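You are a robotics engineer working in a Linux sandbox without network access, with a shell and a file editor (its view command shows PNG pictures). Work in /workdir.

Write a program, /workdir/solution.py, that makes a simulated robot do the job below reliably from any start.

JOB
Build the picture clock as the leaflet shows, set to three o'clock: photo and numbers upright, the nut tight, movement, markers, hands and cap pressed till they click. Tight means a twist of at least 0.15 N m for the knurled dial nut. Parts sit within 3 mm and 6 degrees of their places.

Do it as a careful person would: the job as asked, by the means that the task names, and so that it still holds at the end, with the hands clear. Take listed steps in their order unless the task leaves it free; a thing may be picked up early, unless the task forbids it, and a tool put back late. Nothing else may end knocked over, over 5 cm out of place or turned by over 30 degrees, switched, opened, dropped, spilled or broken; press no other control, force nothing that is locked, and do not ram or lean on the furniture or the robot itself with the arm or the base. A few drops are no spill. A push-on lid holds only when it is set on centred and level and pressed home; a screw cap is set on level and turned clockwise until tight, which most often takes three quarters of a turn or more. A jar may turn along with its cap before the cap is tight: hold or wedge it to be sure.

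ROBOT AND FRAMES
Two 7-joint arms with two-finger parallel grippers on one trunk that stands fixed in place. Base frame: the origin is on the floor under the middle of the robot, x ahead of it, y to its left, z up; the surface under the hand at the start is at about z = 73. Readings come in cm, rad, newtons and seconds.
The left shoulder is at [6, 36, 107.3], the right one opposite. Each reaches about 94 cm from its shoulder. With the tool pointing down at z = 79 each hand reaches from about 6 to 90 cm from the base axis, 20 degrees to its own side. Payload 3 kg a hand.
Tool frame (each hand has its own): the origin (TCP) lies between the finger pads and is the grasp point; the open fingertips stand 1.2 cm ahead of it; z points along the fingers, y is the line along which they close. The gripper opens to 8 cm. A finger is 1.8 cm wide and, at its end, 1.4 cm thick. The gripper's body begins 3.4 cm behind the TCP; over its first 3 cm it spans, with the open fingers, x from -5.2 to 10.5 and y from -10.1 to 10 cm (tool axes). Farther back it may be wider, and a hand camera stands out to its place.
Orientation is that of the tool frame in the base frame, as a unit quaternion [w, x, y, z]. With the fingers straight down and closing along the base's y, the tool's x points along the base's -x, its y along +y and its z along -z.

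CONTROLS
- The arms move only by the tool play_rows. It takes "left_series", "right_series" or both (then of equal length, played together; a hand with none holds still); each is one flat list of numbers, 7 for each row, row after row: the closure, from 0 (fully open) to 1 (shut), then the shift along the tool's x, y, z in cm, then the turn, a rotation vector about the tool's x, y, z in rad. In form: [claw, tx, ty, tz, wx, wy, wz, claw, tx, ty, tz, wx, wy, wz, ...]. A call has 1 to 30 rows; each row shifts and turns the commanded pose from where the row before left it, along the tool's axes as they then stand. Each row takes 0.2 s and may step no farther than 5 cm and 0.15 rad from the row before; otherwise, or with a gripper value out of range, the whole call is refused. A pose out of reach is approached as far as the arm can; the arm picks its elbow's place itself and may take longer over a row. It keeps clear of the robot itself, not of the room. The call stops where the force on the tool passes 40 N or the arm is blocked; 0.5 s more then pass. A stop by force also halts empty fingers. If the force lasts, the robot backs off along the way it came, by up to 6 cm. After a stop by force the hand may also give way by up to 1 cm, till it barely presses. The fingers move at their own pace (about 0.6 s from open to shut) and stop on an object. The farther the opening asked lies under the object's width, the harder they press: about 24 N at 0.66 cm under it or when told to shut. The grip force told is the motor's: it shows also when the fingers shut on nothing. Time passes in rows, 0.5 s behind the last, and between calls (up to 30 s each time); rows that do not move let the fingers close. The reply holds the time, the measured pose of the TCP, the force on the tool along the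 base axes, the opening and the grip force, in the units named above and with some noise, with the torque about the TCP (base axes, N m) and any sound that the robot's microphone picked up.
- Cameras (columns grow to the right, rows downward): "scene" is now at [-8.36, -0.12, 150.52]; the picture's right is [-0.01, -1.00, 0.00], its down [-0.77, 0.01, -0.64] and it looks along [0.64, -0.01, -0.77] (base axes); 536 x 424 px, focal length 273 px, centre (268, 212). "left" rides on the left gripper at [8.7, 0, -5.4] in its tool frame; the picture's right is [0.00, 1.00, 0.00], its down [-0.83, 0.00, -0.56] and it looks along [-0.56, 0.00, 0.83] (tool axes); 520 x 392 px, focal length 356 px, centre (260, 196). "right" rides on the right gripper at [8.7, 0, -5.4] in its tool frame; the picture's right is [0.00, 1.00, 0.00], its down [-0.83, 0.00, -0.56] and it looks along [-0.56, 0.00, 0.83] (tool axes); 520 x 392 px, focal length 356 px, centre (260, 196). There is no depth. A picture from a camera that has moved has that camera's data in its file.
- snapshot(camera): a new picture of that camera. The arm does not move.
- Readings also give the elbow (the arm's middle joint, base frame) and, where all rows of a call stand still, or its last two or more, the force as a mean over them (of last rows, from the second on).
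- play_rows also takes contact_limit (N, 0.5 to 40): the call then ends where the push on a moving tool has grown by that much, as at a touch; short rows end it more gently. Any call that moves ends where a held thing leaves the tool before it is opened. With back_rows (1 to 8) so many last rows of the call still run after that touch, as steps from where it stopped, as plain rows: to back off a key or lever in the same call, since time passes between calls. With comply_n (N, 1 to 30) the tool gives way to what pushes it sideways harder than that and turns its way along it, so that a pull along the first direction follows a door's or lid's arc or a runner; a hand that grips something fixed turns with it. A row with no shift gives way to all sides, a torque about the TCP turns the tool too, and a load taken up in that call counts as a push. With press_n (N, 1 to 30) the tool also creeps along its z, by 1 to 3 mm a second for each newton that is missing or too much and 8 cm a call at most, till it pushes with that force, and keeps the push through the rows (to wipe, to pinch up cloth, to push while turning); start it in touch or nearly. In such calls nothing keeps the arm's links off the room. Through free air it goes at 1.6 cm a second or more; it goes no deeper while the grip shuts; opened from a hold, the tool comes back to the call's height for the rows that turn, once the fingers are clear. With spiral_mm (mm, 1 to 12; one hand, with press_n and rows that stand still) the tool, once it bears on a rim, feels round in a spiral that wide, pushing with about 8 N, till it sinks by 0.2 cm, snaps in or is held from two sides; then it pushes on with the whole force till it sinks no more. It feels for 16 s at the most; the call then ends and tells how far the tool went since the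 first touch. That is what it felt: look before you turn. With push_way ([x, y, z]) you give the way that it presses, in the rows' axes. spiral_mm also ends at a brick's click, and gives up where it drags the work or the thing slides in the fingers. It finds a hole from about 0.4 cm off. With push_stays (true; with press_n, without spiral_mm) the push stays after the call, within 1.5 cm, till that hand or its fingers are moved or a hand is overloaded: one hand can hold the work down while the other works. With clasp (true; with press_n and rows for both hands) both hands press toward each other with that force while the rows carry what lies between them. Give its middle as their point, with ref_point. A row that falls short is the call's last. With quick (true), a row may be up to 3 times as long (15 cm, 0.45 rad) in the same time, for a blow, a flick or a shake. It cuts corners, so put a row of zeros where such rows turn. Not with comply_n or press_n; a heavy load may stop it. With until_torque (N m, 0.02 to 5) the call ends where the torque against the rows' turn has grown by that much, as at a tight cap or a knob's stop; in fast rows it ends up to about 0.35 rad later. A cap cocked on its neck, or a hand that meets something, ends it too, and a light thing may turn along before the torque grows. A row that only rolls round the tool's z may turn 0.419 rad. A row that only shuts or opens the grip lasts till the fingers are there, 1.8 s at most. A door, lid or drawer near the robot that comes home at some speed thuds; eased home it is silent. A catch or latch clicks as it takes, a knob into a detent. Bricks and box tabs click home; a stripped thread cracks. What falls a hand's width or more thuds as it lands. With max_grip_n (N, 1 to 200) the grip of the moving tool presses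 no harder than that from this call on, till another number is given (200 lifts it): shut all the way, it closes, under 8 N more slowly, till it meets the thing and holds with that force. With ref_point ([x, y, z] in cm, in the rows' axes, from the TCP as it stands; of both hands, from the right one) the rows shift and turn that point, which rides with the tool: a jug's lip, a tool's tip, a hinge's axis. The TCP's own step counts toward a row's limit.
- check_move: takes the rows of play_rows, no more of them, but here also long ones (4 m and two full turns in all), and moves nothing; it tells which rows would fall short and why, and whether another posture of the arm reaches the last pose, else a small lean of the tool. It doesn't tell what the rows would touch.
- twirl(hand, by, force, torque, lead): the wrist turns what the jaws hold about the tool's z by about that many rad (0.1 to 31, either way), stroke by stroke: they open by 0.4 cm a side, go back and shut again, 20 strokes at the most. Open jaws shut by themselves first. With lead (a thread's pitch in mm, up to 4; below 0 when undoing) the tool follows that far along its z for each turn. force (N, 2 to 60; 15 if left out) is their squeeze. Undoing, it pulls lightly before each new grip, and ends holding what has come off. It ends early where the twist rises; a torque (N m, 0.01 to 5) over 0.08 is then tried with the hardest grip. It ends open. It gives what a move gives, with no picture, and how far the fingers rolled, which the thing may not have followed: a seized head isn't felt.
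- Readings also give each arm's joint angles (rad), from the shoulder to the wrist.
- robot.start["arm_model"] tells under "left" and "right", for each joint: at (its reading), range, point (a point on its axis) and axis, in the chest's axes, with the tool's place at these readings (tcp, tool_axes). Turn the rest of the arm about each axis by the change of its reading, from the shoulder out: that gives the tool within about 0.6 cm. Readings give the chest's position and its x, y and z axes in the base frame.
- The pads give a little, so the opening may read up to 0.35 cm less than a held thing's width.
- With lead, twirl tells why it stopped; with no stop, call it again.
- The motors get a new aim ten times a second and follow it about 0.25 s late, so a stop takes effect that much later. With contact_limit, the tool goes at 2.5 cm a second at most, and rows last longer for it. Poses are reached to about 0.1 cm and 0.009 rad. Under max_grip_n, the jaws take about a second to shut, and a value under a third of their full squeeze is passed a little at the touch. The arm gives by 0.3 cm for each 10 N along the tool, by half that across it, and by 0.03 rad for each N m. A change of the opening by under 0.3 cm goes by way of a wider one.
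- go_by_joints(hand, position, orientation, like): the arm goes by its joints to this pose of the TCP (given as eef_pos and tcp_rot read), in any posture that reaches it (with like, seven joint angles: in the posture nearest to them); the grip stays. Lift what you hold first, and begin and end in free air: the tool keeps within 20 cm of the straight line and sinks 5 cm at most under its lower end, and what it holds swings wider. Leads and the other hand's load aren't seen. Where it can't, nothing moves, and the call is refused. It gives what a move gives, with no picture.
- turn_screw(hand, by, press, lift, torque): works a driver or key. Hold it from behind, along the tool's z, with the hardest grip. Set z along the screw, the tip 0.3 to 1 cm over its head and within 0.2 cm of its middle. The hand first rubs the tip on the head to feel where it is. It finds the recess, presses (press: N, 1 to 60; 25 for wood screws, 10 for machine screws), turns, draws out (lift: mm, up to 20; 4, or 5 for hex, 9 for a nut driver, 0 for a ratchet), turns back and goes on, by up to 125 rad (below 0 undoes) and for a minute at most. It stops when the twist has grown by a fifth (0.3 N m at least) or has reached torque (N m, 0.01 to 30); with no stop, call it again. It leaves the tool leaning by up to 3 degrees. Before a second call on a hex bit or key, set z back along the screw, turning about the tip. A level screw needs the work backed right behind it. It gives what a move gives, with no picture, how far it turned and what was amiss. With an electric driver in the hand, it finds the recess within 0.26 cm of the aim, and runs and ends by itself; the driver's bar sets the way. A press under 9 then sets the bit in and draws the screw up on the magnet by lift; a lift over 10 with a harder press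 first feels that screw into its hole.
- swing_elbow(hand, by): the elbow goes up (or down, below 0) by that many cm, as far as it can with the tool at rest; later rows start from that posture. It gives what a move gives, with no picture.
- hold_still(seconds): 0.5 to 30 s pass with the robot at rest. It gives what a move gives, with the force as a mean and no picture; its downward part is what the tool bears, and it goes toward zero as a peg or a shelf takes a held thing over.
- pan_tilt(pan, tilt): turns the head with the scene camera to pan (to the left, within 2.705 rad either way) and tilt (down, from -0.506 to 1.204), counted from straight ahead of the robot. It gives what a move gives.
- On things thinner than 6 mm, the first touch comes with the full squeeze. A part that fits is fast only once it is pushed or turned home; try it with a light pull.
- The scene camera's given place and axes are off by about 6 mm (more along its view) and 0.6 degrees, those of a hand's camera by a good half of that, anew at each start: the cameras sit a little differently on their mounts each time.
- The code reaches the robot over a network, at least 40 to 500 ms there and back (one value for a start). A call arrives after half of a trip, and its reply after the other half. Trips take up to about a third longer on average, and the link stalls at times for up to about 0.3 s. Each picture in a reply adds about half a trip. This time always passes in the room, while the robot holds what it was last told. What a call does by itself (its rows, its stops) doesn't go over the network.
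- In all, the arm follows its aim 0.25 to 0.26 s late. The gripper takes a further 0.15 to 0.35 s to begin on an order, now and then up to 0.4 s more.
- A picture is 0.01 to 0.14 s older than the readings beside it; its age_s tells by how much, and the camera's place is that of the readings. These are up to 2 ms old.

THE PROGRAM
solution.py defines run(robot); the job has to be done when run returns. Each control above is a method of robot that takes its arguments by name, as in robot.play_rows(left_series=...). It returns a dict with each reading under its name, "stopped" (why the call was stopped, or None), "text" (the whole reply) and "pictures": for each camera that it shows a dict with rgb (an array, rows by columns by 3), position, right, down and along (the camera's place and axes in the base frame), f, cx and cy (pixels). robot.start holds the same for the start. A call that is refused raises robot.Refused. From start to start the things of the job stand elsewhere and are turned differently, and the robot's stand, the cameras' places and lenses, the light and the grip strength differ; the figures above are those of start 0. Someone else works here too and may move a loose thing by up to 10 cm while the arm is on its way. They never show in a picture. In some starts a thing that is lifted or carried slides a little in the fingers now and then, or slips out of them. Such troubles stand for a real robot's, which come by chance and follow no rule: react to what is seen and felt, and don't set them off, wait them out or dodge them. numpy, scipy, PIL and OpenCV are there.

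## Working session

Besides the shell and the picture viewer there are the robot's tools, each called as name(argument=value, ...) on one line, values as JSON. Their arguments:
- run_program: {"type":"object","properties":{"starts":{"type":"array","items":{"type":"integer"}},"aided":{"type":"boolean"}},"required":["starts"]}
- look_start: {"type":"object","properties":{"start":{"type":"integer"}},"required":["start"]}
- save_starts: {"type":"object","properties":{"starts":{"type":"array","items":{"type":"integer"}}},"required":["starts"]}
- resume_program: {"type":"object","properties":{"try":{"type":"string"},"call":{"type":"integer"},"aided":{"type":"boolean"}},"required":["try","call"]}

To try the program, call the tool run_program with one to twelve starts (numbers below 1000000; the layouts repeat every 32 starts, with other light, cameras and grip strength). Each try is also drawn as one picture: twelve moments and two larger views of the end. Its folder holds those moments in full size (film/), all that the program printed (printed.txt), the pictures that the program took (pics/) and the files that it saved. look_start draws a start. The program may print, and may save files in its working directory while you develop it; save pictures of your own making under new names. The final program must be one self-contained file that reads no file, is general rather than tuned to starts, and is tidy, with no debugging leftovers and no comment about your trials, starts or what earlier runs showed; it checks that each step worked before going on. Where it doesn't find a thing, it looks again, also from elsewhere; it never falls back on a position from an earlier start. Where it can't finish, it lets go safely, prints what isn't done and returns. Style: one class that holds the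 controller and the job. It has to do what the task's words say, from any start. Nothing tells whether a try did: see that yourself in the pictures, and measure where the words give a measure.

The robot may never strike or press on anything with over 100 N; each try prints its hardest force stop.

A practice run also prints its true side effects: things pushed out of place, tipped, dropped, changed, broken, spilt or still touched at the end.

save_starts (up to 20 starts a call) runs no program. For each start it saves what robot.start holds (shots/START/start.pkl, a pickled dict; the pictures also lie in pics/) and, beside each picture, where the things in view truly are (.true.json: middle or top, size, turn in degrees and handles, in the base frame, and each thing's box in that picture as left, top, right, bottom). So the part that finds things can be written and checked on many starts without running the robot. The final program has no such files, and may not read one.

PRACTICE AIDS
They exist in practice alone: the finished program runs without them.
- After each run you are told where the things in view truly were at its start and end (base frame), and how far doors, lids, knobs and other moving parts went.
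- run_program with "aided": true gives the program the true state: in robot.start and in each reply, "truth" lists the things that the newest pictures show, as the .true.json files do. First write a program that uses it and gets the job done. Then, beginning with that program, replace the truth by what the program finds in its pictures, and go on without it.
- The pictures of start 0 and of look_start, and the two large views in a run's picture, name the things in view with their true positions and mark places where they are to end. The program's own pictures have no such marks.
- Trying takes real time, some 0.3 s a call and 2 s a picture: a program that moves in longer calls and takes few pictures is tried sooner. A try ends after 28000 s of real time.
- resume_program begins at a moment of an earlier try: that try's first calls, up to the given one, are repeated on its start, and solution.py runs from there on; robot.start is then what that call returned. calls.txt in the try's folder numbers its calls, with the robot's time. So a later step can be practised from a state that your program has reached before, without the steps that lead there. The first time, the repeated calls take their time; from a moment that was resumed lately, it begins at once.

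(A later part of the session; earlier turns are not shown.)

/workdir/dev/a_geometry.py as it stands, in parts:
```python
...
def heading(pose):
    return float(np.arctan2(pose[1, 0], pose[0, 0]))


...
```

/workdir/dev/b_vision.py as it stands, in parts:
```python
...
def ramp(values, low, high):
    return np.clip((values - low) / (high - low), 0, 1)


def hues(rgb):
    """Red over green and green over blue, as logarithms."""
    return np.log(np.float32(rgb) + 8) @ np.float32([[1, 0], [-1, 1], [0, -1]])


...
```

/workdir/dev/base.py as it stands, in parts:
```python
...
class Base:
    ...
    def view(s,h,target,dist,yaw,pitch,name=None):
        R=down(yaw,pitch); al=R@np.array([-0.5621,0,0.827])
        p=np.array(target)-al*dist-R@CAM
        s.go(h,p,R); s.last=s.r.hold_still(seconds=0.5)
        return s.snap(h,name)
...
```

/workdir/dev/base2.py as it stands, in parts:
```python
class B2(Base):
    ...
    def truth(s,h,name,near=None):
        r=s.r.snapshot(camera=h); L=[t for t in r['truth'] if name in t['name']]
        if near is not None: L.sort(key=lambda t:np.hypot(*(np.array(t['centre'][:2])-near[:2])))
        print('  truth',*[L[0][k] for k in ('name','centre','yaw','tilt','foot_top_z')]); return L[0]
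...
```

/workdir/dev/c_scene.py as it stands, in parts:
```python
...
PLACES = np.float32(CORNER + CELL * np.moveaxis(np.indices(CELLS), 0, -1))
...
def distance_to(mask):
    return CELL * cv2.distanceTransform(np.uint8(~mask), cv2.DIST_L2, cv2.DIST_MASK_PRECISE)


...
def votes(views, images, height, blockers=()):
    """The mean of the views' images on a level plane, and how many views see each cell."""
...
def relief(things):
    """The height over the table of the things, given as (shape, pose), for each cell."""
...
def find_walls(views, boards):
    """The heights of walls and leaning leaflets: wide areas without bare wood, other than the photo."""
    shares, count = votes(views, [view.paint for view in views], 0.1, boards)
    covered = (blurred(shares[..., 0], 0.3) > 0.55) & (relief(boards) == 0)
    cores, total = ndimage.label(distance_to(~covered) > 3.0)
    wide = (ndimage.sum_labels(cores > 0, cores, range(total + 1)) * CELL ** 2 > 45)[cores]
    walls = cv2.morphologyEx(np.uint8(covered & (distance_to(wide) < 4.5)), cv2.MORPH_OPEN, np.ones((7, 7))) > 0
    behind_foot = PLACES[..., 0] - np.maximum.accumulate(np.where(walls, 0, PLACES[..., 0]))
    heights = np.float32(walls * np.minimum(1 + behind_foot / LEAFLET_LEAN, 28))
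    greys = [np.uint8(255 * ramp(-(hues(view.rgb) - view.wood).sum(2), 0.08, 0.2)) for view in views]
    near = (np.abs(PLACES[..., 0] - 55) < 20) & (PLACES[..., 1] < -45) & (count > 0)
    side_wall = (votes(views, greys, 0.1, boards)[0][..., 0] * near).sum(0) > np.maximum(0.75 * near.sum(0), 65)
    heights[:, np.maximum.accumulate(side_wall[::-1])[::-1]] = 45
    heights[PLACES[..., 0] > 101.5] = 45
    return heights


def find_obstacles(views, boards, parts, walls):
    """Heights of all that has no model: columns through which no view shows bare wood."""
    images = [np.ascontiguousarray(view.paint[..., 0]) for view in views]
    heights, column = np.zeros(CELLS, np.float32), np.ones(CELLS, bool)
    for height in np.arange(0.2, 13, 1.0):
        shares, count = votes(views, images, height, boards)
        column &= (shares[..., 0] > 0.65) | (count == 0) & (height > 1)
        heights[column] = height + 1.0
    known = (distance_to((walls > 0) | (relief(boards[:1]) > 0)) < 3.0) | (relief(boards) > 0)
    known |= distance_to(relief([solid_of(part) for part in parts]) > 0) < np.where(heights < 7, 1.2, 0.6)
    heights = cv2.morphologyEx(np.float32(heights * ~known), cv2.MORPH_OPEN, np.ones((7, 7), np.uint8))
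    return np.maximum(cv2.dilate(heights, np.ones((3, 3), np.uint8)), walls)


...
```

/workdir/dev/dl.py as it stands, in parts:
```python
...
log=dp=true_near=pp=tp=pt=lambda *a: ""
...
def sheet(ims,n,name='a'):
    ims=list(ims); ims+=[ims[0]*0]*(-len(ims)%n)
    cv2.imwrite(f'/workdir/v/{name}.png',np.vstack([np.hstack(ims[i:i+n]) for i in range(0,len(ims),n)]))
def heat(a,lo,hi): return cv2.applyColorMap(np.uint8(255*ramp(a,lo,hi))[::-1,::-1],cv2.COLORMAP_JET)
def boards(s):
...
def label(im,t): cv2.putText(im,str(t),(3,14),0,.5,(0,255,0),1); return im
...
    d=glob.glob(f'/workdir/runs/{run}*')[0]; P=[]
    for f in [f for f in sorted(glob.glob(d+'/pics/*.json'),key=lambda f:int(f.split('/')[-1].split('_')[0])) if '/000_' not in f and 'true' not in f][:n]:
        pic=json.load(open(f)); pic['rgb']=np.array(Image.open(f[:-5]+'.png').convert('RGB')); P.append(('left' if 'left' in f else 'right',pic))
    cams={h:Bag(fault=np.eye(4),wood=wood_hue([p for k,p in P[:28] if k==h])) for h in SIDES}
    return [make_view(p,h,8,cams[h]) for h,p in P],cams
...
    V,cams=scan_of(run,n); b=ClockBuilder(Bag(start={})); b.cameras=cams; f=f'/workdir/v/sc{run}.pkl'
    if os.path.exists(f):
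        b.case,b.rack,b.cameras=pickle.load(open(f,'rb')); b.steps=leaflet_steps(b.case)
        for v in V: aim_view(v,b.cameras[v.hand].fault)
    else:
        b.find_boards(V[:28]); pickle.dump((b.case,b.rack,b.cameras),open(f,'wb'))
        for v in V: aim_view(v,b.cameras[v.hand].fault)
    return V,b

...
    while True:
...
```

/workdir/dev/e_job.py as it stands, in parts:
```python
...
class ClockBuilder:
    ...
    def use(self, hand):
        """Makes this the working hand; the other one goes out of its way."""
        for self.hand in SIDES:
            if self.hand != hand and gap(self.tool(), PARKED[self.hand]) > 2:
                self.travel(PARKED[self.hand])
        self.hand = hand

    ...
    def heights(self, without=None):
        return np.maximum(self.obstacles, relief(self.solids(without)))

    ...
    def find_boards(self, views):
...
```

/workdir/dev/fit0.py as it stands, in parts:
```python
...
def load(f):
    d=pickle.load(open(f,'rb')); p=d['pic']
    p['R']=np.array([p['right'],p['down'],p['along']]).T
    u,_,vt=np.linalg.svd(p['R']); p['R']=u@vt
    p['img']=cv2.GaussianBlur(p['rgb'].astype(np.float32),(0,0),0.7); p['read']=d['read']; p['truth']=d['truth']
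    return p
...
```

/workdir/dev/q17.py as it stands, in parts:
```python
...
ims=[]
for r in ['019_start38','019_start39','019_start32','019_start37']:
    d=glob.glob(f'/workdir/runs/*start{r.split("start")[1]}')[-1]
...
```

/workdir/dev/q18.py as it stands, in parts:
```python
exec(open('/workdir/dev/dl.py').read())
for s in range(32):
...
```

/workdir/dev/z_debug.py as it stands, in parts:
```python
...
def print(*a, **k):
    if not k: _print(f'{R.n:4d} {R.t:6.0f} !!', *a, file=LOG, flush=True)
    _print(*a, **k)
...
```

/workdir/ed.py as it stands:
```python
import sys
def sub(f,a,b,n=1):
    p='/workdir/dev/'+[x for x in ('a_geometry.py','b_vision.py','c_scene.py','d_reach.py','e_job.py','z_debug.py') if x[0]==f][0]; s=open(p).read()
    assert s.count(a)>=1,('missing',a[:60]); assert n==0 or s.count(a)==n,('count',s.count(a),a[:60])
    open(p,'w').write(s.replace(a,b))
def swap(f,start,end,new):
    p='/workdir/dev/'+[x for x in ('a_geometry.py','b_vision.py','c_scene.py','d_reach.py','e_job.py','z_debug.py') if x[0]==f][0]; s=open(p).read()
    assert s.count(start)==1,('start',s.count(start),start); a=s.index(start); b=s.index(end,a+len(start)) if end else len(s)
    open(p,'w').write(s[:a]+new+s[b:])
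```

run_program(starts=[40,44,45,46,47,48,50,51,52,53,55,57], aided=true)

```text
start 40: the program ran to its end; ended at 38 s after 42 calls; force stops 0; side effects: none; picture: runs/020_start40/film.png
truly, at the start (base frame, cm): square clock case middle [69.3, -3.0, 74.8], turned -90.0 degrees; lake photo dial middle [69.6, -27.7, 73.7], turned -29.0 degrees; clock movement middle [86.4, -36.9, 76.1], turned -166.0 degrees; knurled dial nut middle [66.4, -39.6, 73.4], turned -76.0 degrees; number twelve tile middle [52.1, 3.4, 73.8], turned 160.0 degrees; number three tile middle [75.6, 28.5, 73.9], turned -113.0 degrees; number six tile middle [52.7, 24.6, 73.8], turned -88.0 degrees; number nine tile middle [78.1, 18.2, 73.8], turned 99.0 degrees; round hour stud middle [77.9, 10.2, 73.8], turned -93.0 degrees; round hour stud middle [46.8, 7.4, 73.8], turned 41.0 degrees; round hour stud middle [81.1, 28.9, 73.8], turned 25.0 degrees; round hour stud middle [61.3, 35.1, 73.8], turned 54.0 degrees; round hour stud middle [54.0, 14.3, 73.8], turned -91.0 degrees; round hour stud middle [48.7, 17.7, 73.8], turned 40.0 degrees; round hour stud middle [85.5, 33.5, 73.8], turned 127.0 degrees; round hour stud middle [70.3, 39.5, 73.8], turned -150.0 degrees
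truly, at the end (base frame, cm): square clock case middle [69.3, -3.0, 74.8], turned -90.0 degrees; lake photo dial middle [69.6, -27.7, 73.7], turned -29.0 degrees; clock movement middle [86.4, -36.9, 76.1], turned -166.0 degrees; number twelve tile middle [52.1, 3.4, 73.8], turned 160.0 degrees; number three tile middle [75.6, 28.5, 73.9], turned -113.0 degrees; number six tile middle [52.7, 24.6, 73.8], turned -88.0 degrees; round hour stud middle [46.8, 7.4, 73.8], turned 41.0 degrees; round hour stud middle [61.3, 35.1, 73.8], turned 54.0 degrees; round hour stud middle [54.0, 14.3, 73.8], turned -91.0 degrees; round hour stud middle [48.7, 17.7, 73.8], turned 40.0 degrees; short hour hand middle [47.2, -14.2, 73.4], turned -142.0 degrees; candle cup middle [57.0, 39.5, 74.7], turned -90.0 degrees; round foot middle [57.0, 47.5, 73.9], turned -90.0 degrees; finial foot middle [57.0, 55.5, 73.9], turned -90.0 degrees; short candle middle [66.0, 39.5, 77.4], turned -90.0 degrees; drip pan middle [66.0, 47.5, 73.5], turned -90.0 degrees

start 44: the program ran to its end; ended at 36 s after 42 calls; force stops 0; side effects: none; picture: runs/020_start44/film.png
truly, at the start (base frame, cm): square clock case middle [68.4, -15.7, 74.8], turned -90.0 degrees; lake photo dial middle [57.2, -35.2, 73.7], turned -23.0 degrees; clock movement middle [59.5, -48.5, 76.1], turned 129.0 degrees; knurled dial nut middle [75.1, -30.4, 73.4], turned -69.0 degrees; number twelve tile middle [43.9, 10.0, 73.8], turned -117.0 degrees; number three tile middle [46.7, -7.6, 73.8], turned -97.0 degrees; number six tile middle [46.6, -16.1, 73.8], turned -86.0 degrees; number nine tile middle [60.4, 10.2, 74.7], turned -90.0 degrees; round hour stud middle [77.2, 13.3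, 73.8], turned 161.0 degrees; round hour stud middle [78.3, 7.2, 73.8], turned -66.0 degrees; round hour stud middle [77.2, -2.6, 73.8], turned 91.0 degrees; round hour stud middle [71.1, 23.2, 73.8], turned 177.0 degrees; round hour stud middle [61.8, 21.9, 73.8], turned 123.0 degrees; round hour stud middle [81.2, -0.2, 73.8], turned -70.0 degrees; long minute hand middle [80.8, -35.7, 73.4], turned -166.0 degrees; domed center cap middle [78.4, -47.7, 73.6], turned -38.0 degrees
truly, at the end (base frame, cm): square clock case middle [68.4, -15.7, 74.8], turned -90.0 degrees; lake photo dial middle [57.2, -35.2, 73.7], turned -23.0 degrees; clock movement middle [59.5, -48.5, 76.1], turned 129.0 degrees; knurled dial nut middle [75.1, -30.4, 73.4], turned -69.0 degrees; number twelve tile middle [43.9, 10.0, 73.8], turned -117.0 degrees; number three tile middle [46.7, -7.6, 73.8], turned -97.0 degrees; number six tile middle [46.6, -16.1, 73.8], turned -86.0 degrees; number nine tile middle [60.4, 10.2, 74.7], turned -90.0 degrees; round hour stud middle [61.8, 21.9, 73.8], turned 123.0 degrees; round hour stud middle [50.0, 8.2, 73.8], turned 108.0 degrees; round hour stud middle [51.2, -9.2, 73.8], turned 95.0 degrees; short hour hand middle [48.2, -23.3, 73.4], turned -26.0 degrees; finial foot middle [57.0, 40.5, 73.9], turned -90.0 degrees; drip pan middle [57.0, 49.5, 73.5], turned -90.0 degrees; round foot middle [57.0, 32.5, 73.9], turned -90.0 degrees; ball bead middle [66.0, 40.5, 74.4], turned -90.0 degrees

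start 45: the program ran to its end; ended at 50 s after 42 calls; force stops 0; side effects: none; picture: runs/020_start45/film.png
truly, at the start (base frame, cm): square clock case middle [69.3, -18.0, 74.8], turned -90.0 degrees; lake photo dial middle [62.9, -40.5, 73.7], turned -84.0 degrees; clock movement middle [73.7, -56.1, 76.1], turned -113.0 degrees; knurled dial nut middle [53.1, -32.0, 73.4], turned -76.0 degrees; number twelve tile middle [85.9, 4.5, 73.8], turned 140.0 degrees; number three tile middle [41.7, -1.7, 73.8], turned 7.0 degrees; number six tile middle [80.8, -5.1, 73.8], turned 108.0 degrees; number nine tile middle [51.9, -23.7, 73.8], turned -40.0 degrees; round hour stud middle [83.4, 9.7, 73.8], turned -64.0 degrees; round hour stud middle [78.1, 9.3, 73.8], turned 96.0 degrees; round hour stud middle [80.9, -0.5, 73.8], turned 36.0 degrees; short hour hand middle [59.5, -53.2, 73.4], turned -175.0 degrees; long minute hand middle [78.9, -41.3, 73.4], turned 89.0 degrees; domed center cap middle [53.1, -43.8, 73.6], turned -167.0 degrees; short candle middle [66.0, 24.5, 77.4], turned -90.0 degrees; short candle middle [75.0, 24.5, 77.4], turned -90.0 degrees
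truly, at the end (base frame, cm): square clock case middle [69.3, -18.0, 74.8], turned -90.0 degrees; lake photo dial middle [62.9, -40.5, 73.7], turned -84.0 degrees; clock movement middle [73.7, -56.1, 76.1], turned -113.0 degrees; number three tile middle [41.7, -1.7, 73.8], turned 7.0 degrees; number nine tile middle [51.9, -23.7, 73.8], turned -40.0 degrees; round hour stud middle [45.8, -0.7, 73.8], turned 94.0 degrees; round hour stud middle [51.9, 12.9, 73.8], turned -81.0 degrees; round hour stud middle [53.4, -5.2, 73.8], turned 175.0 degrees; round hour stud middle [47.7, 9.1, 73.8], turned -57.0 degrees; round hour stud middle [52.0, -11.2, 73.8], turned -74.0 degrees; finial foot middle [57.0, 40.5, 73.9], turned -90.0 degrees; drip pan middle [57.0, 49.5, 73.5], turned -90.0 degrees; round foot middle [57.0, 32.5, 73.9], turned -90.0 degrees; ball bead middle [66.0, 40.5, 74.4], turned -90.0 degrees; candle cup middle [57.0, 24.5, 74.7], turned -90.0 degrees; marker rack middle [66.0, 7.5, 73.8], turned -90.0 degrees

start 46: the program ran to its end; ended at 38 s after 42 calls; force stops 0; side effects: none; picture: runs/020_start46/film.png
truly, at the start (base frame, cm): square clock case middle [64.4, -10.1, 74.8], turned -90.0 degrees; lake photo dial middle [61.0, -49.6, 73.7], turned 84.0 degrees; clock movement middle [73.9, -54.3, 76.1], turned -174.0 degrees; number twelve tile middle [41.3, -6.5, 73.8], turned -81.0 degrees; number three tile middle [78.2, 17.1, 73.8], turned -174.0 degrees; number six tile middle [44.2, -15.2, 73.8], turned 76.0 degrees; number nine tile middle [80.1, 23.2, 73.8], turned 94.0 degrees; round hour stud middle [66.8, 28.0, 73.7], turned -135.0 degrees; round hour stud middle [49.8, -9.4, 73.8], turned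 33.0 degrees; round hour stud middle [73.6, 25.9, 73.8], turned 169.0 degrees; round hour stud middle [72.7, 12.5, 73.8], turned -17.0 degrees; short hour hand middle [92.8, -37.5, 73.4], turned -120.0 degrees; long minute hand middle [83.6, -39.5, 73.4], turned -131.0 degrees; domed center cap middle [66.9, -32.3, 73.6], turned 147.0 degrees; short candle middle [61.0, 29.5, 77.4], turned -90.0 degrees; short candle middle [70.0, 29.5, 77.4], turned -90.0 degrees
truly, at the end (base frame, cm): square clock case middle [64.4, -10.1, 74.8], turned -90.0 degrees; lake photo dial middle [61.0, -49.6, 73.7], turned 84.0 degrees; clock movement middle [73.9, -54.3, 76.1], turned -174.0 degrees; number twelve tile middle [41.3, -6.5, 73.8], turned -81.0 degrees; number six tile middle [44.2, -15.2, 73.8], turned 76.0 degrees; round hour stud middle [66.8, 28.0, 73.7], turned -135.0 degrees; round hour stud middle [43.6, -22.4, 73.8], turned -43.0 degrees; round hour stud middle [49.8, -9.4, 73.8], turned 33.0 degrees; round hour stud middle [73.6, 25.9, 73.8], turned 169.0 degrees; round hour stud middle [45.4, 7.8, 73.8], turned -88.0 degrees; round hour stud middle [44.5, 4.3, 73.8], turned 162.0 degrees; round hour stud middle [35.6, 16.2, 73.8], turned -160.0 degrees; round hour stud middle [72.7, 12.5, 73.8], turned -17.0 degrees; finial foot middle [52.0, 45.5, 73.9], turned -90.0 degrees; round foot middle [52.0, 37.5, 73.9], turned -90.0 degrees; drip pan middle [52.0, 54.5, 73.5], turned -90.0 degrees

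start 47: the program ran to its end; ended at 29 s after 42 calls; force stops 0; side effects: none; picture: runs/020_start47/film.png
truly, at the start (base frame, cm): square clock case middle [70.3, -22.1, 74.8], turned -89.0 degrees; lake photo dial middle [66.6, -43.8, 73.7], turned -166.0 degrees; clock movement middle [73.6, -59.8, 76.1], turned -87.0 degrees; knurled dial nut middle [77.2, -47.9, 73.4], turned -115.0 degrees; number twelve tile middle [53.8, 5.9, 73.8], turned -44.0 degrees; number three tile middle [75.9, 12.4, 73.8], turned -30.0 degrees; number six tile middle [77.7, -3.6, 73.8], turned -12.0 degrees; number nine tile middle [48.1, 3.0, 73.8], turned 118.0 degrees; round hour stud middle [53.2, -13.8, 73.8], turned -51.0 degrees; round hour stud middle [81.9, 13.7, 73.8], turned 116.0 degrees; round hour stud middle [53.3, -19.2, 73.8], turned -163.0 degrees; round hour stud middle [86.6, 5.7, 73.8], turned -17.0 degrees; round hour stud middle [81.3, 0.9, 73.8], turned 0.0 degrees; round hour stud middle [53.1, -8.7, 73.8], turned 54.0 degrees; short hour hand middle [53.4, -33.0, 73.4], turned -128.0 degrees; long minute hand middle [83.6, -53.2, 73.4], turned -147.0 degrees
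truly, at the end (base frame, cm): square clock case middle [70.3, -22.1, 74.8], turned -89.0 degrees; lake photo dial middle [66.6, -43.8, 73.7], turned -166.0 degrees; clock movement middle [73.6, -59.8, 76.1], turned -87.0 degrees; number twelve tile middle [53.8, 5.9, 73.8], turned -44.0 degrees; number nine tile middle [48.1, 3.0, 73.8], turned 118.0 degrees; round hour stud middle [53.2, -13.8, 73.8], turned -51.0 degrees; round hour stud middle [53.3, -19.2, 73.8], turned -163.0 degrees; round hour stud middle [45.0, -3.0, 73.8], turned 137.0 degrees; round hour stud middle [46.6, -9.4, 73.8], turned 107.0 degrees; round hour stud middle [53.1, -8.7, 73.8], turned 54.0 degrees; drip pan middle [57.0, 44.5, 73.5], turned -90.0 degrees; finial foot middle [57.0, 35.5, 73.9], turned -90.0 degrees; round foot middle [57.0, 27.5, 73.9], turned -90.0 degrees; candle cup middle [57.0, 19.5, 74.7], turned -90.0 degrees; marker rack middle [66.0, 2.5, 73.8], turned -90.0 degrees; ball bead middle [66.0, 35.5, 74.4], turned -90.0 degrees

start 48: the program ran to its end; ended at 34 s after 42 calls; force stops 0; side effects: none; picture: runs/020_start48/film.png
truly, at the start (base frame, cm): square clock case middle [60.3, -23.4, 74.8], turned -91.0 degrees; lake photo dial middle [74.8, -58.3, 73.7], turned -112.0 degrees; clock movement middle [60.0, -50.3, 76.1], turned -152.0 degrees; knurled dial nut middle [34.0, -32.6, 73.4], turned 24.0 degrees; number twelve tile middle [49.0, 10.4, 73.8], turned 5.0 degrees; number three tile middle [44.8, 0.5, 73.8], turned -72.0 degrees; number six tile middle [43.0, -21.4, 73.8], turned -162.0 degrees; number nine tile middle [74.0, 12.7, 73.8], turned 2.0 degrees; round hour stud middle [79.5, -11.7, 73.8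], turned -13.0 degrees; round hour stud middle [61.4, -9.5, 73.8], turned 127.0 degrees; round hour stud middle [48.5, 19.4, 73.8], turned 112.0 degrees; round hour stud middle [84.1, 11.5, 73.8], turned -173.0 degrees; round hour stud middle [53.6, -9.2, 73.8], turned 94.0 degrees; round hour stud middle [78.4, 9.4, 73.8], turned -128.0 degrees; round hour stud middle [73.5, -2.6, 73.8], turned 116.0 degrees; short hour hand middle [37.0, -38.5, 73.4], turned -1.0 degrees
truly, at the end (base frame, cm): square clock case middle [60.3, -23.4, 74.8], turned -91.0 degrees; lake photo dial middle [74.8, -58.3, 73.7], turned -112.0 degrees; clock movement middle [60.0, -50.3, 76.1], turned -152.0 degrees; knurled dial nut middle [34.0, -32.6, 73.4], turned 24.0 degrees; number twelve tile middle [49.0, 10.4, 73.8], turned 5.0 degrees; number three tile middle [44.8, 0.5, 73.8], turned -72.0 degrees; number six tile middle [43.0, -21.4, 73.8], turned -162.0 degrees; number nine tile middle [74.0, 12.7, 73.8], turned 2.0 degrees; round hour stud middle [61.4, -9.5, 73.8], turned 127.0 degrees; round hour stud middle [48.5, 19.4, 73.8], turned 112.0 degrees; round hour stud middle [53.6, -9.2, 73.8], turned 94.0 degrees; round hour stud middle [37.6, 3.0, 73.8], turned -170.0 degrees; round hour stud middle [73.5, -2.6, 73.8], turned 116.0 degrees; short hour hand middle [37.0, -38.5, 73.4], turned -1.0 degrees; finial foot middle [52.0, 40.5, 73.9], turned -90.0 degrees; drip pan middle [52.0, 49.5, 73.5], turned -90.0 degrees

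start 50: the program ran to its end; ended at 54 s after 42 calls; force stops 0; side effects: none; picture: runs/020_start50/film.png
truly, at the start (base frame, cm): square clock case middle [66.1, -21.1, 74.8], turned -86.0 degrees; lake photo dial middle [59.1, -44.7, 73.7], turned 180.0 degrees; clock movement middle [57.1, -61.4, 76.1], turned 36.0 degrees; number twelve tile middle [76.3, 16.6, 73.8], turned 66.0 degrees; number three tile middle [74.1, 8.9, 73.8], turned 1.0 degrees; number six tile middle [74.1, 3.5, 73.8], turned -31.0 degrees; number nine tile middle [35.4, -7.3, 73.8], turned 37.0 degrees; round hour stud middle [47.7, 9.6, 73.8], turned 150.0 degrees; round hour stud middle [82.0, 8.2, 73.8], turned 140.0 degrees; round hour stud middle [76.4, -5.5, 73.8], turned -62.0 degrees; short hour hand middle [71.5, -36.8, 73.4], turned 88.0 degrees; long minute hand middle [75.6, -55.1, 73.4], turned 79.0 degrees; short candle middle [61.0, 19.5, 77.4], turned -90.0 degrees; candle cup middle [52.0, 19.5, 74.7], turned -90.0 degrees; marker rack middle [61.0, 2.5, 73.8], turned -90.0 degrees; short candle middle [70.0, 19.5, 77.4], turned -90.0 degrees
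truly, at the end (base frame, cm): square clock case middle [66.1, -21.1, 74.8], turned -86.0 degrees; lake photo dial middle [59.1, -44.7, 73.7], turned 180.0 degrees; clock movement middle [57.1, -61.4, 76.1], turned 36.0 degrees; number three tile middle [74.1, 8.9, 73.8], turned 1.0 degrees; number six tile middle [74.1, 3.5, 73.8], turned -31.0 degrees; number nine tile middle [35.4, -7.3, 73.8], turned 37.0 degrees; round hour stud middle [46.9, -12.2, 73.8], turned -146.0 degrees; round hour stud middle [47.7, 9.6, 73.8], turned 150.0 degrees; round hour stud middle [44.3, -22.2, 73.8], turned -57.0 degrees; round hour stud middle [38.3, -17.3, 73.8], turned 145.0 degrees; round hour stud middle [46.6, 5.4, 73.8], turned 2.0 degrees; round hour stud middle [51.3, -13.4, 73.8], turned -45.0 degrees; drip pan middle [52.0, 44.5, 73.5], turned -90.0 degrees; finial foot middle [52.0, 35.5, 73.9], turned -90.0 degrees; marker rack middle [61.0, 2.5, 73.8], turned -90.0 degrees; round foot middle [52.0, 27.5, 73.9], turned -90.0 degrees

start 51: the program ran to its end; ended at 36 s after 42 calls; force stops 0; side effects: none; picture: runs/020_start51/film.png
truly, at the start (base frame, cm): square clock case middle [66.7, -5.8, 74.8], turned -91.0 degrees; lake photo dial middle [70.5, -32.3, 73.7], turned -21.0 degrees; clock movement middle [36.0, -16.4, 76.1], turned -105.0 degrees; knurled dial nut middle [63.0, -49.2, 73.4], turned 114.0 degrees; number twelve tile middle [49.7, 0.2, 73.8], turned 66.0 degrees; number three tile middle [48.5, 16.2, 73.8], turned 17.0 degrees; number six tile middle [51.1, 34.9, 73.8], turned -5.0 degrees; number nine tile middle [75.4, 13.2, 73.8], turned 15.0 degrees; round hour stud middle [73.6, 21.6, 73.8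], turned -89.0 degrees; round hour stud middle [85.6, 16.1, 73.8], turned 113.0 degrees; round hour stud middle [80.8, 30.7, 73.8], turned -103.0 degrees; round hour stud middle [79.1, 39.9, 73.8], turned 137.0 degrees; round hour stud middle [77.0, 8.2, 73.8], turned -96.0 degrees; short hour hand middle [50.9, -11.7, 73.4], turned 55.0 degrees; long minute hand middle [55.7, -24.7, 73.4], turned 179.0 degrees; domed center cap middle [63.8, -42.9, 73.6], turned 132.0 degrees
truly, at the end (base frame, cm): square clock case middle [66.7, -5.8, 74.8], turned -91.0 degrees; lake photo dial middle [70.5, -32.3, 73.7], turned -21.0 degrees; clock movement middle [36.0, -16.4, 76.1], turned -105.0 degrees; number twelve tile middle [49.7, 0.2, 73.8], turned 66.0 degrees; number three tile middle [48.5, 16.2, 73.8], turned 17.0 degrees; number six tile middle [51.1, 34.9, 73.8], turned -5.0 degrees; number nine tile middle [75.4, 13.2, 73.8], turned 15.0 degrees; round hour stud middle [73.6, 21.6, 73.8], turned -89.0 degrees; round hour stud middle [43.1, -7.3, 73.8], turned -120.0 degrees; round hour stud middle [50.1, 6.6, 73.8], turned 41.0 degrees; round hour stud middle [38.2, 10.6, 73.8], turned 157.0 degrees; short hour hand middle [50.9, -11.7, 73.4], turned 55.0 degrees; long minute hand middle [55.7, -24.7, 73.4], turned 179.0 degrees; candle cup middle [52.0, 39.5, 74.7], turned -90.0 degrees; round foot middle [52.0, 47.5, 73.9], turned -90.0 degrees; short candle middle [61.0, 39.5, 77.4], turned -90.0 degrees

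start 52: the program ran to its end; ended at 39 s after 42 calls; force stops 0; side effects: none; picture: runs/020_start52/film.png
truly, at the start (base frame, cm): square clock case middle [69.3, -13.0, 74.8], turned -90.0 degrees; lake photo dial middle [58.4, -37.9, 73.7], turned 1.0 degrees; clock movement middle [58.6, -51.4, 76.1], turned 147.0 degrees; knurled dial nut middle [76.2, -45.3, 73.4], turned -15.0 degrees; number twelve tile middle [80.3, 23.5, 73.8], turned 180.0 degrees; number three tile middle [52.0, 21.7, 73.8], turned 0.0 degrees; number six tile middle [77.9, 9.1, 73.8], turned -113.0 degrees; number nine tile middle [53.3, 2.4, 73.8], turned -68.0 degrees; round hour stud middle [81.6, 2.1, 73.8], turned 46.0 degrees; round hour stud middle [61.7, 30.1, 73.8], turned -116.0 degrees; round hour stud middle [48.2, -0.3, 73.8], turned -152.0 degrees; round hour stud middle [53.5, -4.3, 73.8], turned -141.0 degrees; round hour stud middle [62.9, 25.8, 73.8], turned -13.0 degrees; round hour stud middle [54.9, 16.9, 73.8], turned -179.0 degrees; round hour stud middle [84.2, 10.1, 73.8], turned 98.0 degrees; short hour hand middle [70.5, -38.7, 73.4], turned 15.0 degrees
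truly, at the end (base frame, cm): square clock case middle [69.3, -13.0, 74.8], turned -90.0 degrees; lake photo dial middle [58.4, -37.9, 73.7], turned 1.0 degrees; clock movement middle [58.6, -51.4, 76.1], turned 147.0 degrees; number twelve tile middle [80.3, 23.5, 73.8], turned 180.0 degrees; number three tile middle [52.0, 21.7, 73.8], turned 0.0 degrees; number nine tile middle [53.3, 2.4, 73.8], turned -68.0 degrees; round hour stud middle [61.7, 30.1, 73.8], turned -116.0 degrees; round hour stud middle [48.2, -0.3, 73.8], turned -152.0 degrees; round hour stud middle [53.5, -4.3, 73.8], turned -141.0 degrees; round hour stud middle [62.9, 25.8, 73.8], turned -13.0 degrees; round hour stud middle [48.6, 7.9, 73.8], turned -70.0 degrees; round hour stud middle [54.9, 16.9, 73.8], turned -179.0 degrees; finial foot middle [57.0, 45.5, 73.9], turned -90.0 degrees; round foot middle [57.0, 37.5, 73.9], turned -90.0 degrees; drip pan middle [57.0, 54.5, 73.5], turned -90.0 degrees; candle cup middle [57.0, 29.5, 74.7], turned -90.0 degrees

start 53: the program ran to its end; ended at 44 s after 42 calls; force stops 0; side effects: none; picture: runs/020_start53/film.png
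truly, at the start (base frame, cm): square clock case middle [74.6, -14.6, 74.8], turned -92.0 degrees; lake photo dial middle [79.6, -54.5, 73.7], turned -25.0 degrees; clock movement middle [67.6, -37.5, 76.1], turned 88.0 degrees; knurled dial nut middle [81.8, -36.0, 73.4], turned -95.0 degrees; number twelve tile middle [69.8, 0.0, 73.8], turned -107.0 degrees; number three tile middle [88.4, 16.0, 73.8], turned -77.0 degrees; number six tile middle [76.4, -0.4, 73.8], turned 82.0 degrees; number nine tile middle [57.4, -0.5, 73.8], turned -60.0 degrees; round hour stud middle [82.6, 16.0, 73.8], turned -22.0 degrees; round hour stud middle [82.8, -0.7, 73.8], turned -178.0 degrees; round hour stud middle [88.2, 5.3, 73.8], turned -4.0 degrees; round hour stud middle [58.0, -14.6, 73.8], turned 71.0 degrees; round hour stud middle [57.0, 26.6, 73.8], turned 56.0 degrees; round hour stud middle [65.1, -30.8, 73.8], turned 85.0 degrees; short hour hand middle [78.2, -30.0, 73.4], turned -171.0 degrees; long minute hand middle [54.7, -40.0, 73.4], turned 163.0 degrees
truly, at the end (base frame, cm): square clock case middle [74.6, -14.6, 74.8], turned -92.0 degrees; lake photo dial middle [79.6, -54.5, 73.7], turned -25.0 degrees; clock movement middle [67.6, -37.5, 76.1], turned 88.0 degrees; number twelve tile middle [69.8, 0.0, 73.8], turned -107.0 degrees; number nine tile middle [57.4, -0.5, 73.8], turned -60.0 degrees; round hour stud middle [50.6, 18.4, 73.8], turned -79.0 degrees; round hour stud middle [46.5, 3.1, 73.8], turned -15.0 degrees; round hour stud middle [58.0, -14.6, 73.8], turned 71.0 degrees; round hour stud middle [57.0, 26.6, 73.8], turned 56.0 degrees; finial foot middle [62.0, 45.5, 73.9], turned -90.0 degrees; round foot middle [62.0,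 37.5, 73.9], turned -90.0 degrees; drip pan middle [62.0, 54.5, 73.5], turned -90.0 degrees; candle cup middle [62.0, 29.5, 74.7], turned -90.0 degrees; ball bead middle [71.0, 45.5, 74.4], turned -90.0 degrees; drip pan middle [71.0, 37.5, 73.5], turned -90.0 degrees; short candle middle [71.0, 29.5, 77.4], turned -90.0 degrees

start 55: the program ran to its end; ended at 44 s after 42 calls; force stops 0; side effects: none; picture: runs/020_start55/film.png
truly, at the start (base frame, cm): square clock case middle [64.3, -13.0, 74.8], turned -90.0 degrees; lake photo dial middle [47.6, -38.7, 73.7], turned -146.0 degrees; clock movement middle [72.8, -49.6, 76.1], turned -166.0 degrees; knurled dial nut middle [63.6, -40.2, 73.4], turned 139.0 degrees; number twelve tile middle [61.7, 0.3, 73.8], turned -98.0 degrees; number three tile middle [74.4, 19.3, 73.8], turned 129.0 degrees; number six tile middle [47.4, 18.6, 73.8], turned 40.0 degrees; number nine tile middle [82.0, 12.1, 73.8], turned -2.0 degrees; round hour stud middle [68.0, -28.6, 73.8], turned -164.0 degrees; round hour stud middle [74.3, 2.3, 73.8], turned 6.0 degrees; round hour stud middle [76.0, 23.9, 73.8], turned -3.0 degrees; round hour stud middle [61.0, 15.2, 74.7], turned 118.0 degrees; short hour hand middle [64.8, -52.5, 73.4], turned -59.0 degrees; long minute hand middle [47.4, -22.4, 73.4], turned -91.0 degrees; domed center cap middle [74.7, -41.8, 73.6], turned -136.0 degrees; marker rack middle [61.0, 12.5, 73.8], turned -90.0 degrees
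truly, at the end (base frame, cm): square clock case middle [64.3, -13.0, 74.8], turned -90.0 degrees; lake photo dial middle [47.6, -38.7, 73.7], turned -146.0 degrees; clock movement middle [72.8, -49.6, 76.1], turned -166.0 degrees; number twelve tile middle [61.7, 0.3, 73.8], turned -98.0 degrees; number three tile middle [74.4, 19.3, 73.8], turned 129.0 degrees; number six tile middle [47.4, 18.6, 73.8], turned 40.0 degrees; round hour stud middle [41.6, 8.3, 73.8], turned -123.0 degrees; round hour stud middle [35.3, 21.5, 73.8], turned 153.0 degrees; round hour stud middle [40.9, -3.4, 73.8], turned -140.0 degrees; round hour stud middle [74.3, 2.3, 73.8], turned 6.0 degrees; round hour stud middle [39.5, -9.0, 73.8], turned 91.0 degrees; round hour stud middle [61.0, 15.2, 74.7], turned 118.0 degrees; long minute hand middle [47.4, -22.4, 73.4], turned -91.0 degrees; finial foot middle [52.0, 45.5, 73.9], turned -90.0 degrees; round foot middle [52.0, 37.5, 73.9], turned -90.0 degrees; drip pan middle [52.0, 54.5, 73.5], turned -90.0 degrees

start 57: the program ran to its end; ended at 53 s after 42 calls; force stops 0; side effects: none; picture: runs/020_start57/film.png
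truly, at the start (base frame, cm): square clock case middle [70.1, -17.3, 74.8], turned -90.0 degrees; lake photo dial middle [50.9, -29.3, 73.7], turned -87.0 degrees; clock movement middle [49.8, -49.6, 76.1], turned -120.0 degrees; knurled dial nut middle [59.3, -40.5, 73.4], turned -130.0 degrees; number twelve tile middle [50.0, -9.5, 73.8], turned -87.0 degrees; number three tile middle [43.7, -6.4, 73.8], turned 143.0 degrees; number six tile middle [86.7, 15.0, 73.8], turned -122.0 degrees; number nine tile middle [79.5, 9.0, 73.8], turned 129.0 degrees; round hour stud middle [77.8, 4.2, 73.8], turned 9.0 degrees; round hour stud middle [77.9, -3.3, 73.8], turned -63.0 degrees; round hour stud middle [71.8, -3.9, 73.8], turned 99.0 degrees; round hour stud middle [48.6, -0.7, 73.8], turned -65.0 degrees; round hour stud middle [81.9, 1.1, 73.8], turned -57.0 degrees; round hour stud middle [55.1, -9.0, 73.8], turned 49.0 degrees; short hour hand middle [77.2, -46.3, 73.4], turned -24.0 degrees; long minute hand middle [72.1, -59.6, 73.4], turned -112.0 degrees
truly, at the end (base frame, cm): square clock case middle [70.1, -17.3, 74.8], turned -90.0 degrees; lake photo dial middle [50.9, -29.3, 73.7], turned -87.0 degrees; clock movement middle [49.8, -49.6, 76.1], turned -120.0 degrees; number twelve tile middle [50.0, -9.5, 73.8], turned -87.0 degrees; number three tile middle [43.7, -6.4, 73.8], turned 143.0 degrees; round hour stud middle [46.9, 14.5, 73.8], turned 37.0 degrees; round hour stud middle [71.8, -3.9, 73.8], turned 99.0 degrees; round hour stud middle [48.6, -0.7, 73.8], turned -65.0 degrees; round hour stud middle [39.3, 3.2, 73.8], turned -98.0 degrees; round hour stud middle [55.1, -9.0, 73.8], turned 49.0 degrees; finial foot middle [57.0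, 40.5, 73.9], turned -90.0 degrees; drip pan middle [57.0, 49.5, 73.5], turned -90.0 degrees; round foot middle [57.0, 32.5, 73.9], turned -90.0 degrees; ball bead middle [66.0, 40.5, 74.4], turned -90.0 degrees; candle cup middle [57.0, 24.5, 74.7], turned -90.0 degrees; marker rack middle [66.0, 7.5, 73.8], turned -90.0 degrees
```

```bash
cd /workdir; python - <<'E'
s=open('dev/dl.py').read()
s=s.replace("def scan_of(run,n=24):","def scan_of(run,n=28):").replace("for k,p in P[:24] if","for k,p in P[:28] if").replace("def scanned(run,n=24):","def scanned(run,n=28):").replace("b.find_boards(V[:24])","b.find_boards(V[:28])")
s+='''
def truth_of(run):
    f=open(glob.glob(f'/workdir/runs/{run}*/truth.pkl')[0],'rb'); T={}
    while True:
        try: n,ts=pickle.load(f)
        except EOFError: return list(T.values())
        for t in ts:
            if not any(k[0]==t['name'] and np.linalg.norm(np.subtract(k[1],t['centre']))<.5 for k in T): T[(t['name'],tuple(t['centre']))]=t
NEW=[40,44,45,46,47,48,50,51,52,53,55,57]
'''
open('dev/dl.py','w').write(s)
E
cat > dev/q19.py <<'E'
exec(open('/workdir/dev/dl.py').read())
ims=[]
for s in NEW:
    V,b=scanned(f'020_start{s}')
    m,c=votes(V,[v.rgb for v in V],0.0,b.boards())
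    print(s,b.rack[:2,3],round(np.degrees(heading(b.rack)),1),b.case[:2,3],flush=True)
    k=np.s_[:,-260:]
    ims+=[label(np.uint8(255*m[::-1,::-1,::-1]**.7)[k].copy(),f'{s} {b.rack[1,3]-86:.0f}')]
sheet(ims,6)
E
timeout 550 python dev/q19.py
```

```text
40 [66.014 22.424] -89.9 [68.011 -3.062]
44 [65.975  7.452] -90.0 [ 67.052 -15.726]
45 [65.994  7.457] -89.9 [ 68.021 -18.052]
46 [61.023 12.537] -90.0 [ 63.09  -10.022]
47 [66.041  2.51 ] -89.9 [ 69.016 -22.045]
48 [61.069  7.53 ] -89.9 [ 59.053 -23.335]
50 [60.953  2.514] -90.0 [ 64.745 -21.196]
51 [61.006 22.575] -90.1 [65.359 -5.712]
52 [66.012 12.478] -89.9 [ 68.043 -13.03 ]
53 [71.057 12.485] -89.9 [ 73.413 -14.517]
55 [61.006 12.478] -90.0 [ 63.025 -12.995]
57 [66.038  7.527] -89.9 [ 68.842 -17.257]
```

View /workdir/v/a.png

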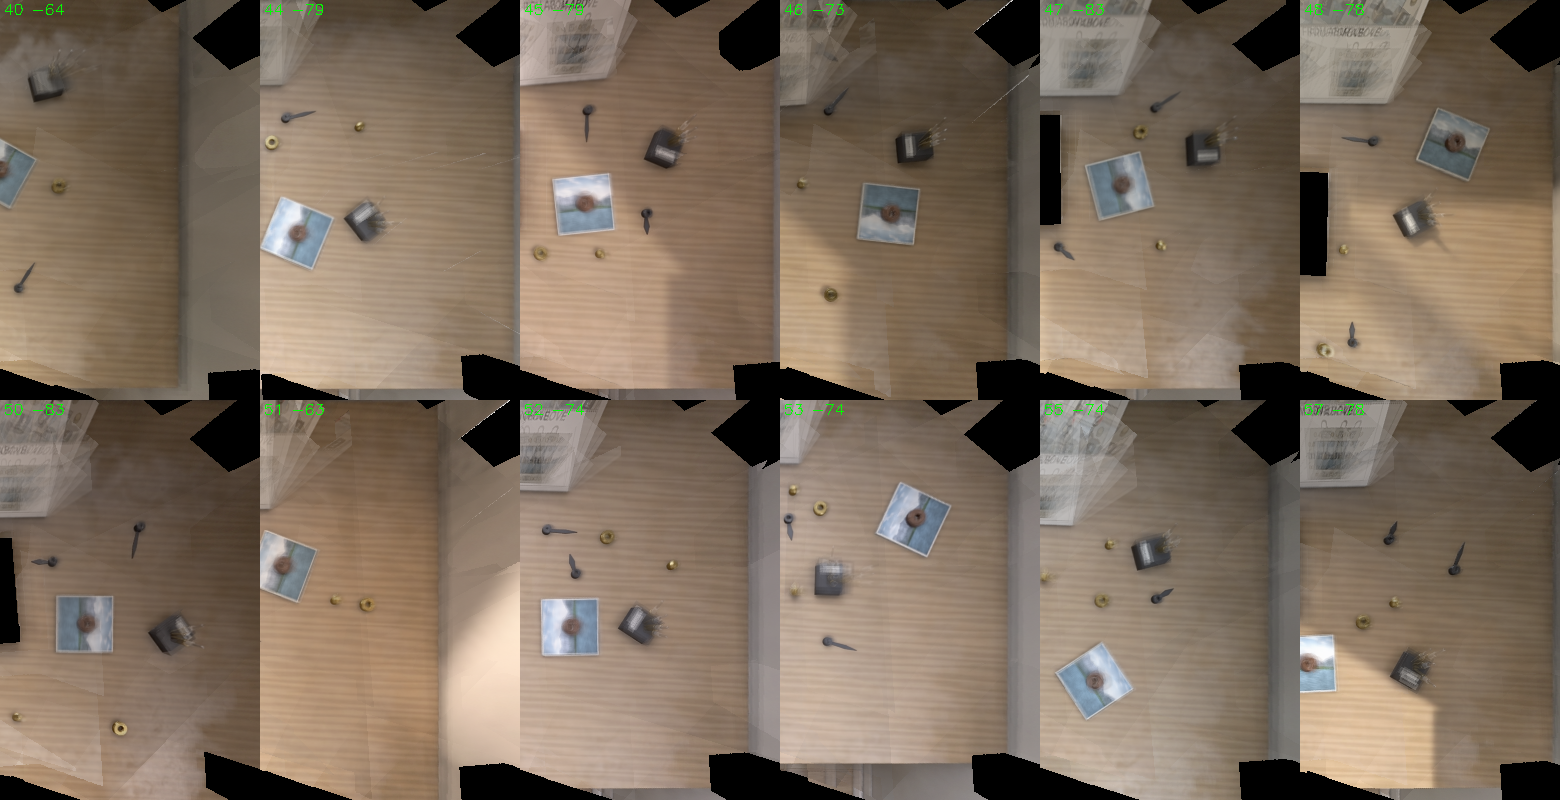

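```bash
cd /workdir; cat > dev/q20.py <<'E'
exec(open('/workdir/dev/dl.py').read())
import matplotlib; matplotlib.use('Agg'); import matplotlib.pyplot as plt
fig,ax=plt.subplots(4,4,figsize=(16,10))
for a,r in zip(ax.flat,[f'020_start{s}' for s in NEW]+['019_start39','019_start38','019_start32','019_start34']):
    V,b=scanned(r,28 if r[:3]=='020' else 24)
    m,c=votes(V,[np.ascontiguousarray(v.rgb[...,1]) for v in V],0.0,b.boards())
    g=np.log(m[...,0]+.03); g=cv2.blur(g,(7,1)); grain=np.abs(cv2.blur(g,(1,3))-cv2.blur(g,(1,9)))
    prof=np.nanmedian(np.where(c>0,grain,np.nan)[60:280],0); ys=PLACES[0,:,1]
    gr=votes(V,[np.uint8(255*ramp(-(hues(v.rgb)-v.wood).sum(2),-.2,.5)) for v in V],0,b.boards())[0][...,0]
    a.plot(ys[:250],prof[:250]*100); a.plot(ys[:250],np.nanmedian(np.where(c>0,gr,np.nan)[60:280],0)[:250]); a.axvline(b.rack[1,3]-86,c='r'); a.set_title(r); a.set_ylim(0,1.2)
plt.tight_layout(); plt.savefig('/workdir/v/a.png',dpi=80)
E
timeout 550 python dev/q20.py 2>&1 | tail -3
```

```text
    import matplotlib; matplotlib.use('Agg'); import matplotlib.pyplot as plt
    ^^^^^^^^^^^^^^^^^
ModuleNotFoundError: No module named 'matplotlib'
```

```bash
cd /workdir; cat > dev/q20.py <<'E'
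exec(open('/workdir/dev/dl.py').read())
ims=[]
for r in [f'020_start{s}' for s in NEW]+['019_start39','019_start38','019_start32','019_start34']:
    V,b=scanned(r,28 if r[:3]=='020' else 24)
    m,c=votes(V,[np.ascontiguousarray(v.rgb[...,1]) for v in V],0.0,b.boards())
    g=np.log(m[...,0]+.03); g=cv2.blur(g,(7,1)); grain=np.abs(cv2.blur(g,(1,3))-cv2.blur(g,(1,9)))
    prof=np.nan_to_num(np.nanmedian(np.where(c>0,grain,np.nan)[60:280],0)); ys=PLACES[0,:,1]
    gr=votes(V,[np.uint8(255*ramp(-(hues(v.rgb)-v.wood).sum(2),-.2,.5)) for v in V],0,b.boards())[0][...,0]
    im=np.full((200,250,3),255,np.uint8)
    for p,col in ((prof*100,(255,0,0)),(np.nan_to_num(np.nanmedian(np.where(c>0,gr,np.nan)[60:280],0)),(0,160,0))):
        cv2.polylines(im,[np.int32(np.c_[np.arange(250),199-p[:250]*160])],False,col)
    x=int((b.rack[1,3]-86+80)*5); cv2.line(im,(x,0),(x,200),(0,0,255)); cv2.rectangle(im,(0,0),(249,199),0); ims.append(label(im,r))
sheet(ims,4)
E
timeout 550 python dev/q20.py 2>&1 | tail -3
```

```text
(no output)
```

View /workdir/v/a.png

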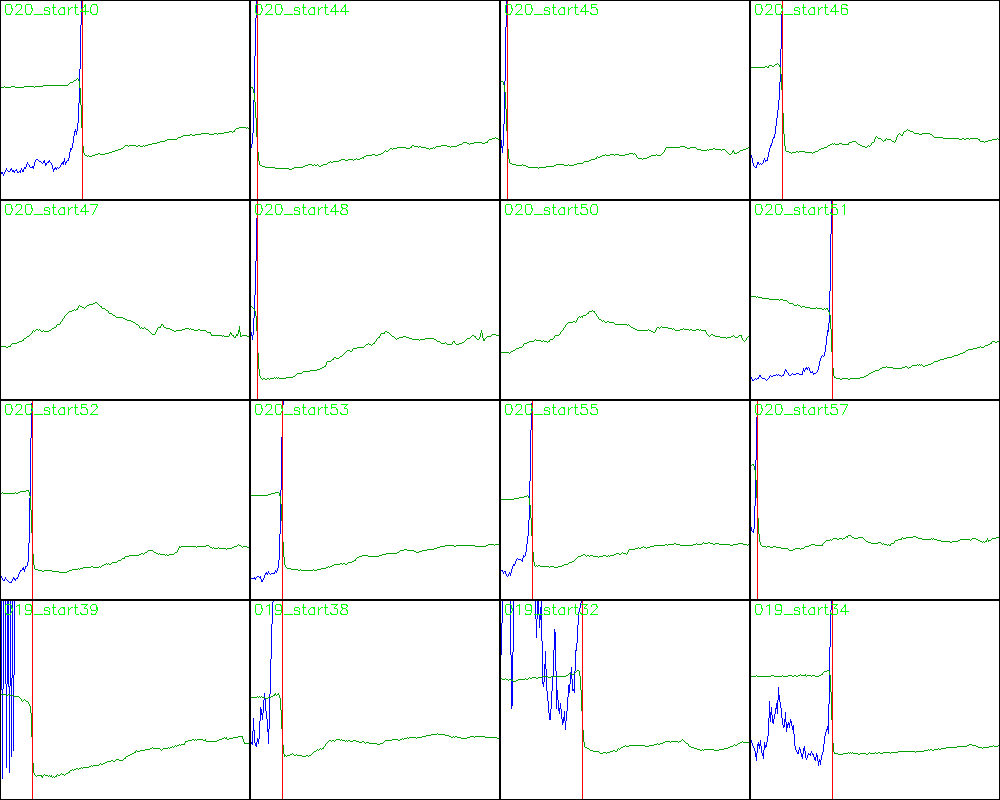

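```bash
cd /workdir; python - <<'E'
from ed import *
swap('c','''    greys = [np.uint8(255 * ramp(-(hues''','''def find_obstacles''','''    heights[PLACES[..., 0] > 101.5] = 45
    return np.maximum(heights, find_side_wall(views, boards))


def find_side_wall(views, boards):
    """The heights of the wall on the right, which begins where the wood's grain ends, and of its window sill."""
    grey, count = votes(views, [np.ascontiguousarray(view.rgb[..., 1]) for view in views], 0, boards)
    grey = cv2.blur(np.log(grey[..., 0] + 0.03), (7, 1))
    grain = np.abs(cv2.blur(grey, (1, 3)) - cv2.blur(grey, (1, 9))) * (count > 0)
    x, y = PLACES[:, 0, 0], PLACES[0, :, 1]
    grain = np.median(grain[(x > 36) & (x < 80)], 0)
    log(grain[:250:12] * 100)  #DBG
    edge = y[(y < -45) & (grain < 0.4 * np.median(grain[np.abs(y + 42) < 6]))].max(initial=y[0]) + 1.5
    return np.float32(np.maximum(45 * (y < edge), 23 * (y < edge + 11) * (x[:, None] < 46)))


''')
E
cat > dev/q20.py <<'E'
exec(open('/workdir/dev/dl.py').read())
log=lambda *a: print(*a)
np.set_printoptions(precision=1)
ims=[]
for r in [f'020_start{s}' for s in NEW]:
    V,b=scanned(r); W=find_walls(V,b.boards()); print(r,PLACES[0,:,1][W[150]>40].max(),b.rack[1,3]-86)
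    c=votes(V,[v.free for v in V],.8,b.boards())[1]
    unseen=((distance_to(W>0)>2)&(relief(b.boards())==0)&(np.abs(PLACES-(63,-11))<(32,61)).all(-1))&(c<2)
    im=heat(W,0,45); im[unseen[::-1,::-1]]=255; ims.append(cv2.resize(im,None,fx=.5,fy=.5))
sheet(ims,4)
E
timeout 550 python dev/q20.py 2>&1 | tail -30
```

```text
[0.2 0.2 0.2 0.2 0.2 0.2 0.3 2.3 2.6 2.6 2.5 2.4 2.5 2.4 2.4 2.3 2.5 2.5 2.4 2.4 2.4]
020_start40 -62.6 -63.57614873890819
[0.3 2.8 2.8 2.9 2.7 2.6 2.6 2.6 2.7 2.4 2.7 2.9 2.8 3.  2.4 2.6 2.4 2.  2.6 2.6 1.7]
020_start44 -77.8 -78.54814782461511
[0.4 2.9 2.8 2.9 2.8 2.5 2.6 2.5 2.7 3.  3.  3.1 2.6 2.5 2.4 2.7 2.7 2.4 2.6 2.4 2.5]
020_start45 -77.6 -78.54272035620578
[0.3 0.2 0.4 2.4 2.7 2.7 2.6 2.4 2.7 3.  2.7 3.1 3.1 2.8 2.4 2.2 2.5 2.6 2.5 2.4 2.7]
020_start46 -72.6 -73.46323408730628
[2.3 2.3 2.4 1.9 2.1 1.9 1.7 1.8 1.9 1.9 2.  2.3 2.3 2.1 2.2 2.2 2.2 1.9 2.  2.1 0.4]
020_start47 -78.6 -83.49018809568076
[0.4 2.7 2.8 2.6 2.7 2.6 2.7 2.6 2.8 2.9 2.8 2.9 2.5 2.6 2.3 2.4 2.6 2.6 2.6 2.2 0.4]
020_start48 -77.6 -78.47048160464198
[2.5 2.6 2.3 2.2 2.2 2.1 2.  2.1 2.2 2.2 2.3 2.5 2.3 2.2 2.4 2.2 1.8 2.  2.4 2.1 2.2]
020_start50 -78.6 -83.48609012410124
[0.1 0.1 0.1 0.2 0.2 0.2 0.3 2.4 2.8 2.9 2.6 2.6 2.7 2.7 2.7 2.7 2.6 2.8 2.3 2.5 2.6]
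020_start51 -62.6 -63.424967177397434
[0.1 0.1 0.2 2.9 3.  3.  3.  2.8 2.7 2.8 2.9 2.5 3.  2.9 2.6 2.2 2.3 3.  2.8 2.2 2.2]
020_start52 -72.6 -73.52191298543018
[0.1 0.1 0.2 2.7 2.8 2.8 2.7 2.7 2.7 2.3 2.7 2.9 2.6 2.7 2.6 2.4 2.4 2.4 2.6 2.5 2.3]
020_start53 -72.4 -73.51518357465852
[0.2 0.2 0.3 2.5 2.5 2.6 2.5 2.4 2.5 2.5 2.5 2.7 2.9 2.6 2.3 2.4 2.2 2.5 2.1 2.3 2.7]
020_start55 -72.6 -73.52183257050064
[0.5 2.5 2.8 2.8 2.8 2.5 2.6 2.6 2.4 2.7 2.6 2.8 2.9 3.  2.9 2.4 2.7 2.6 2.5 2.5 2.5]
020_start57 -77.4 -78.4729219987446
```

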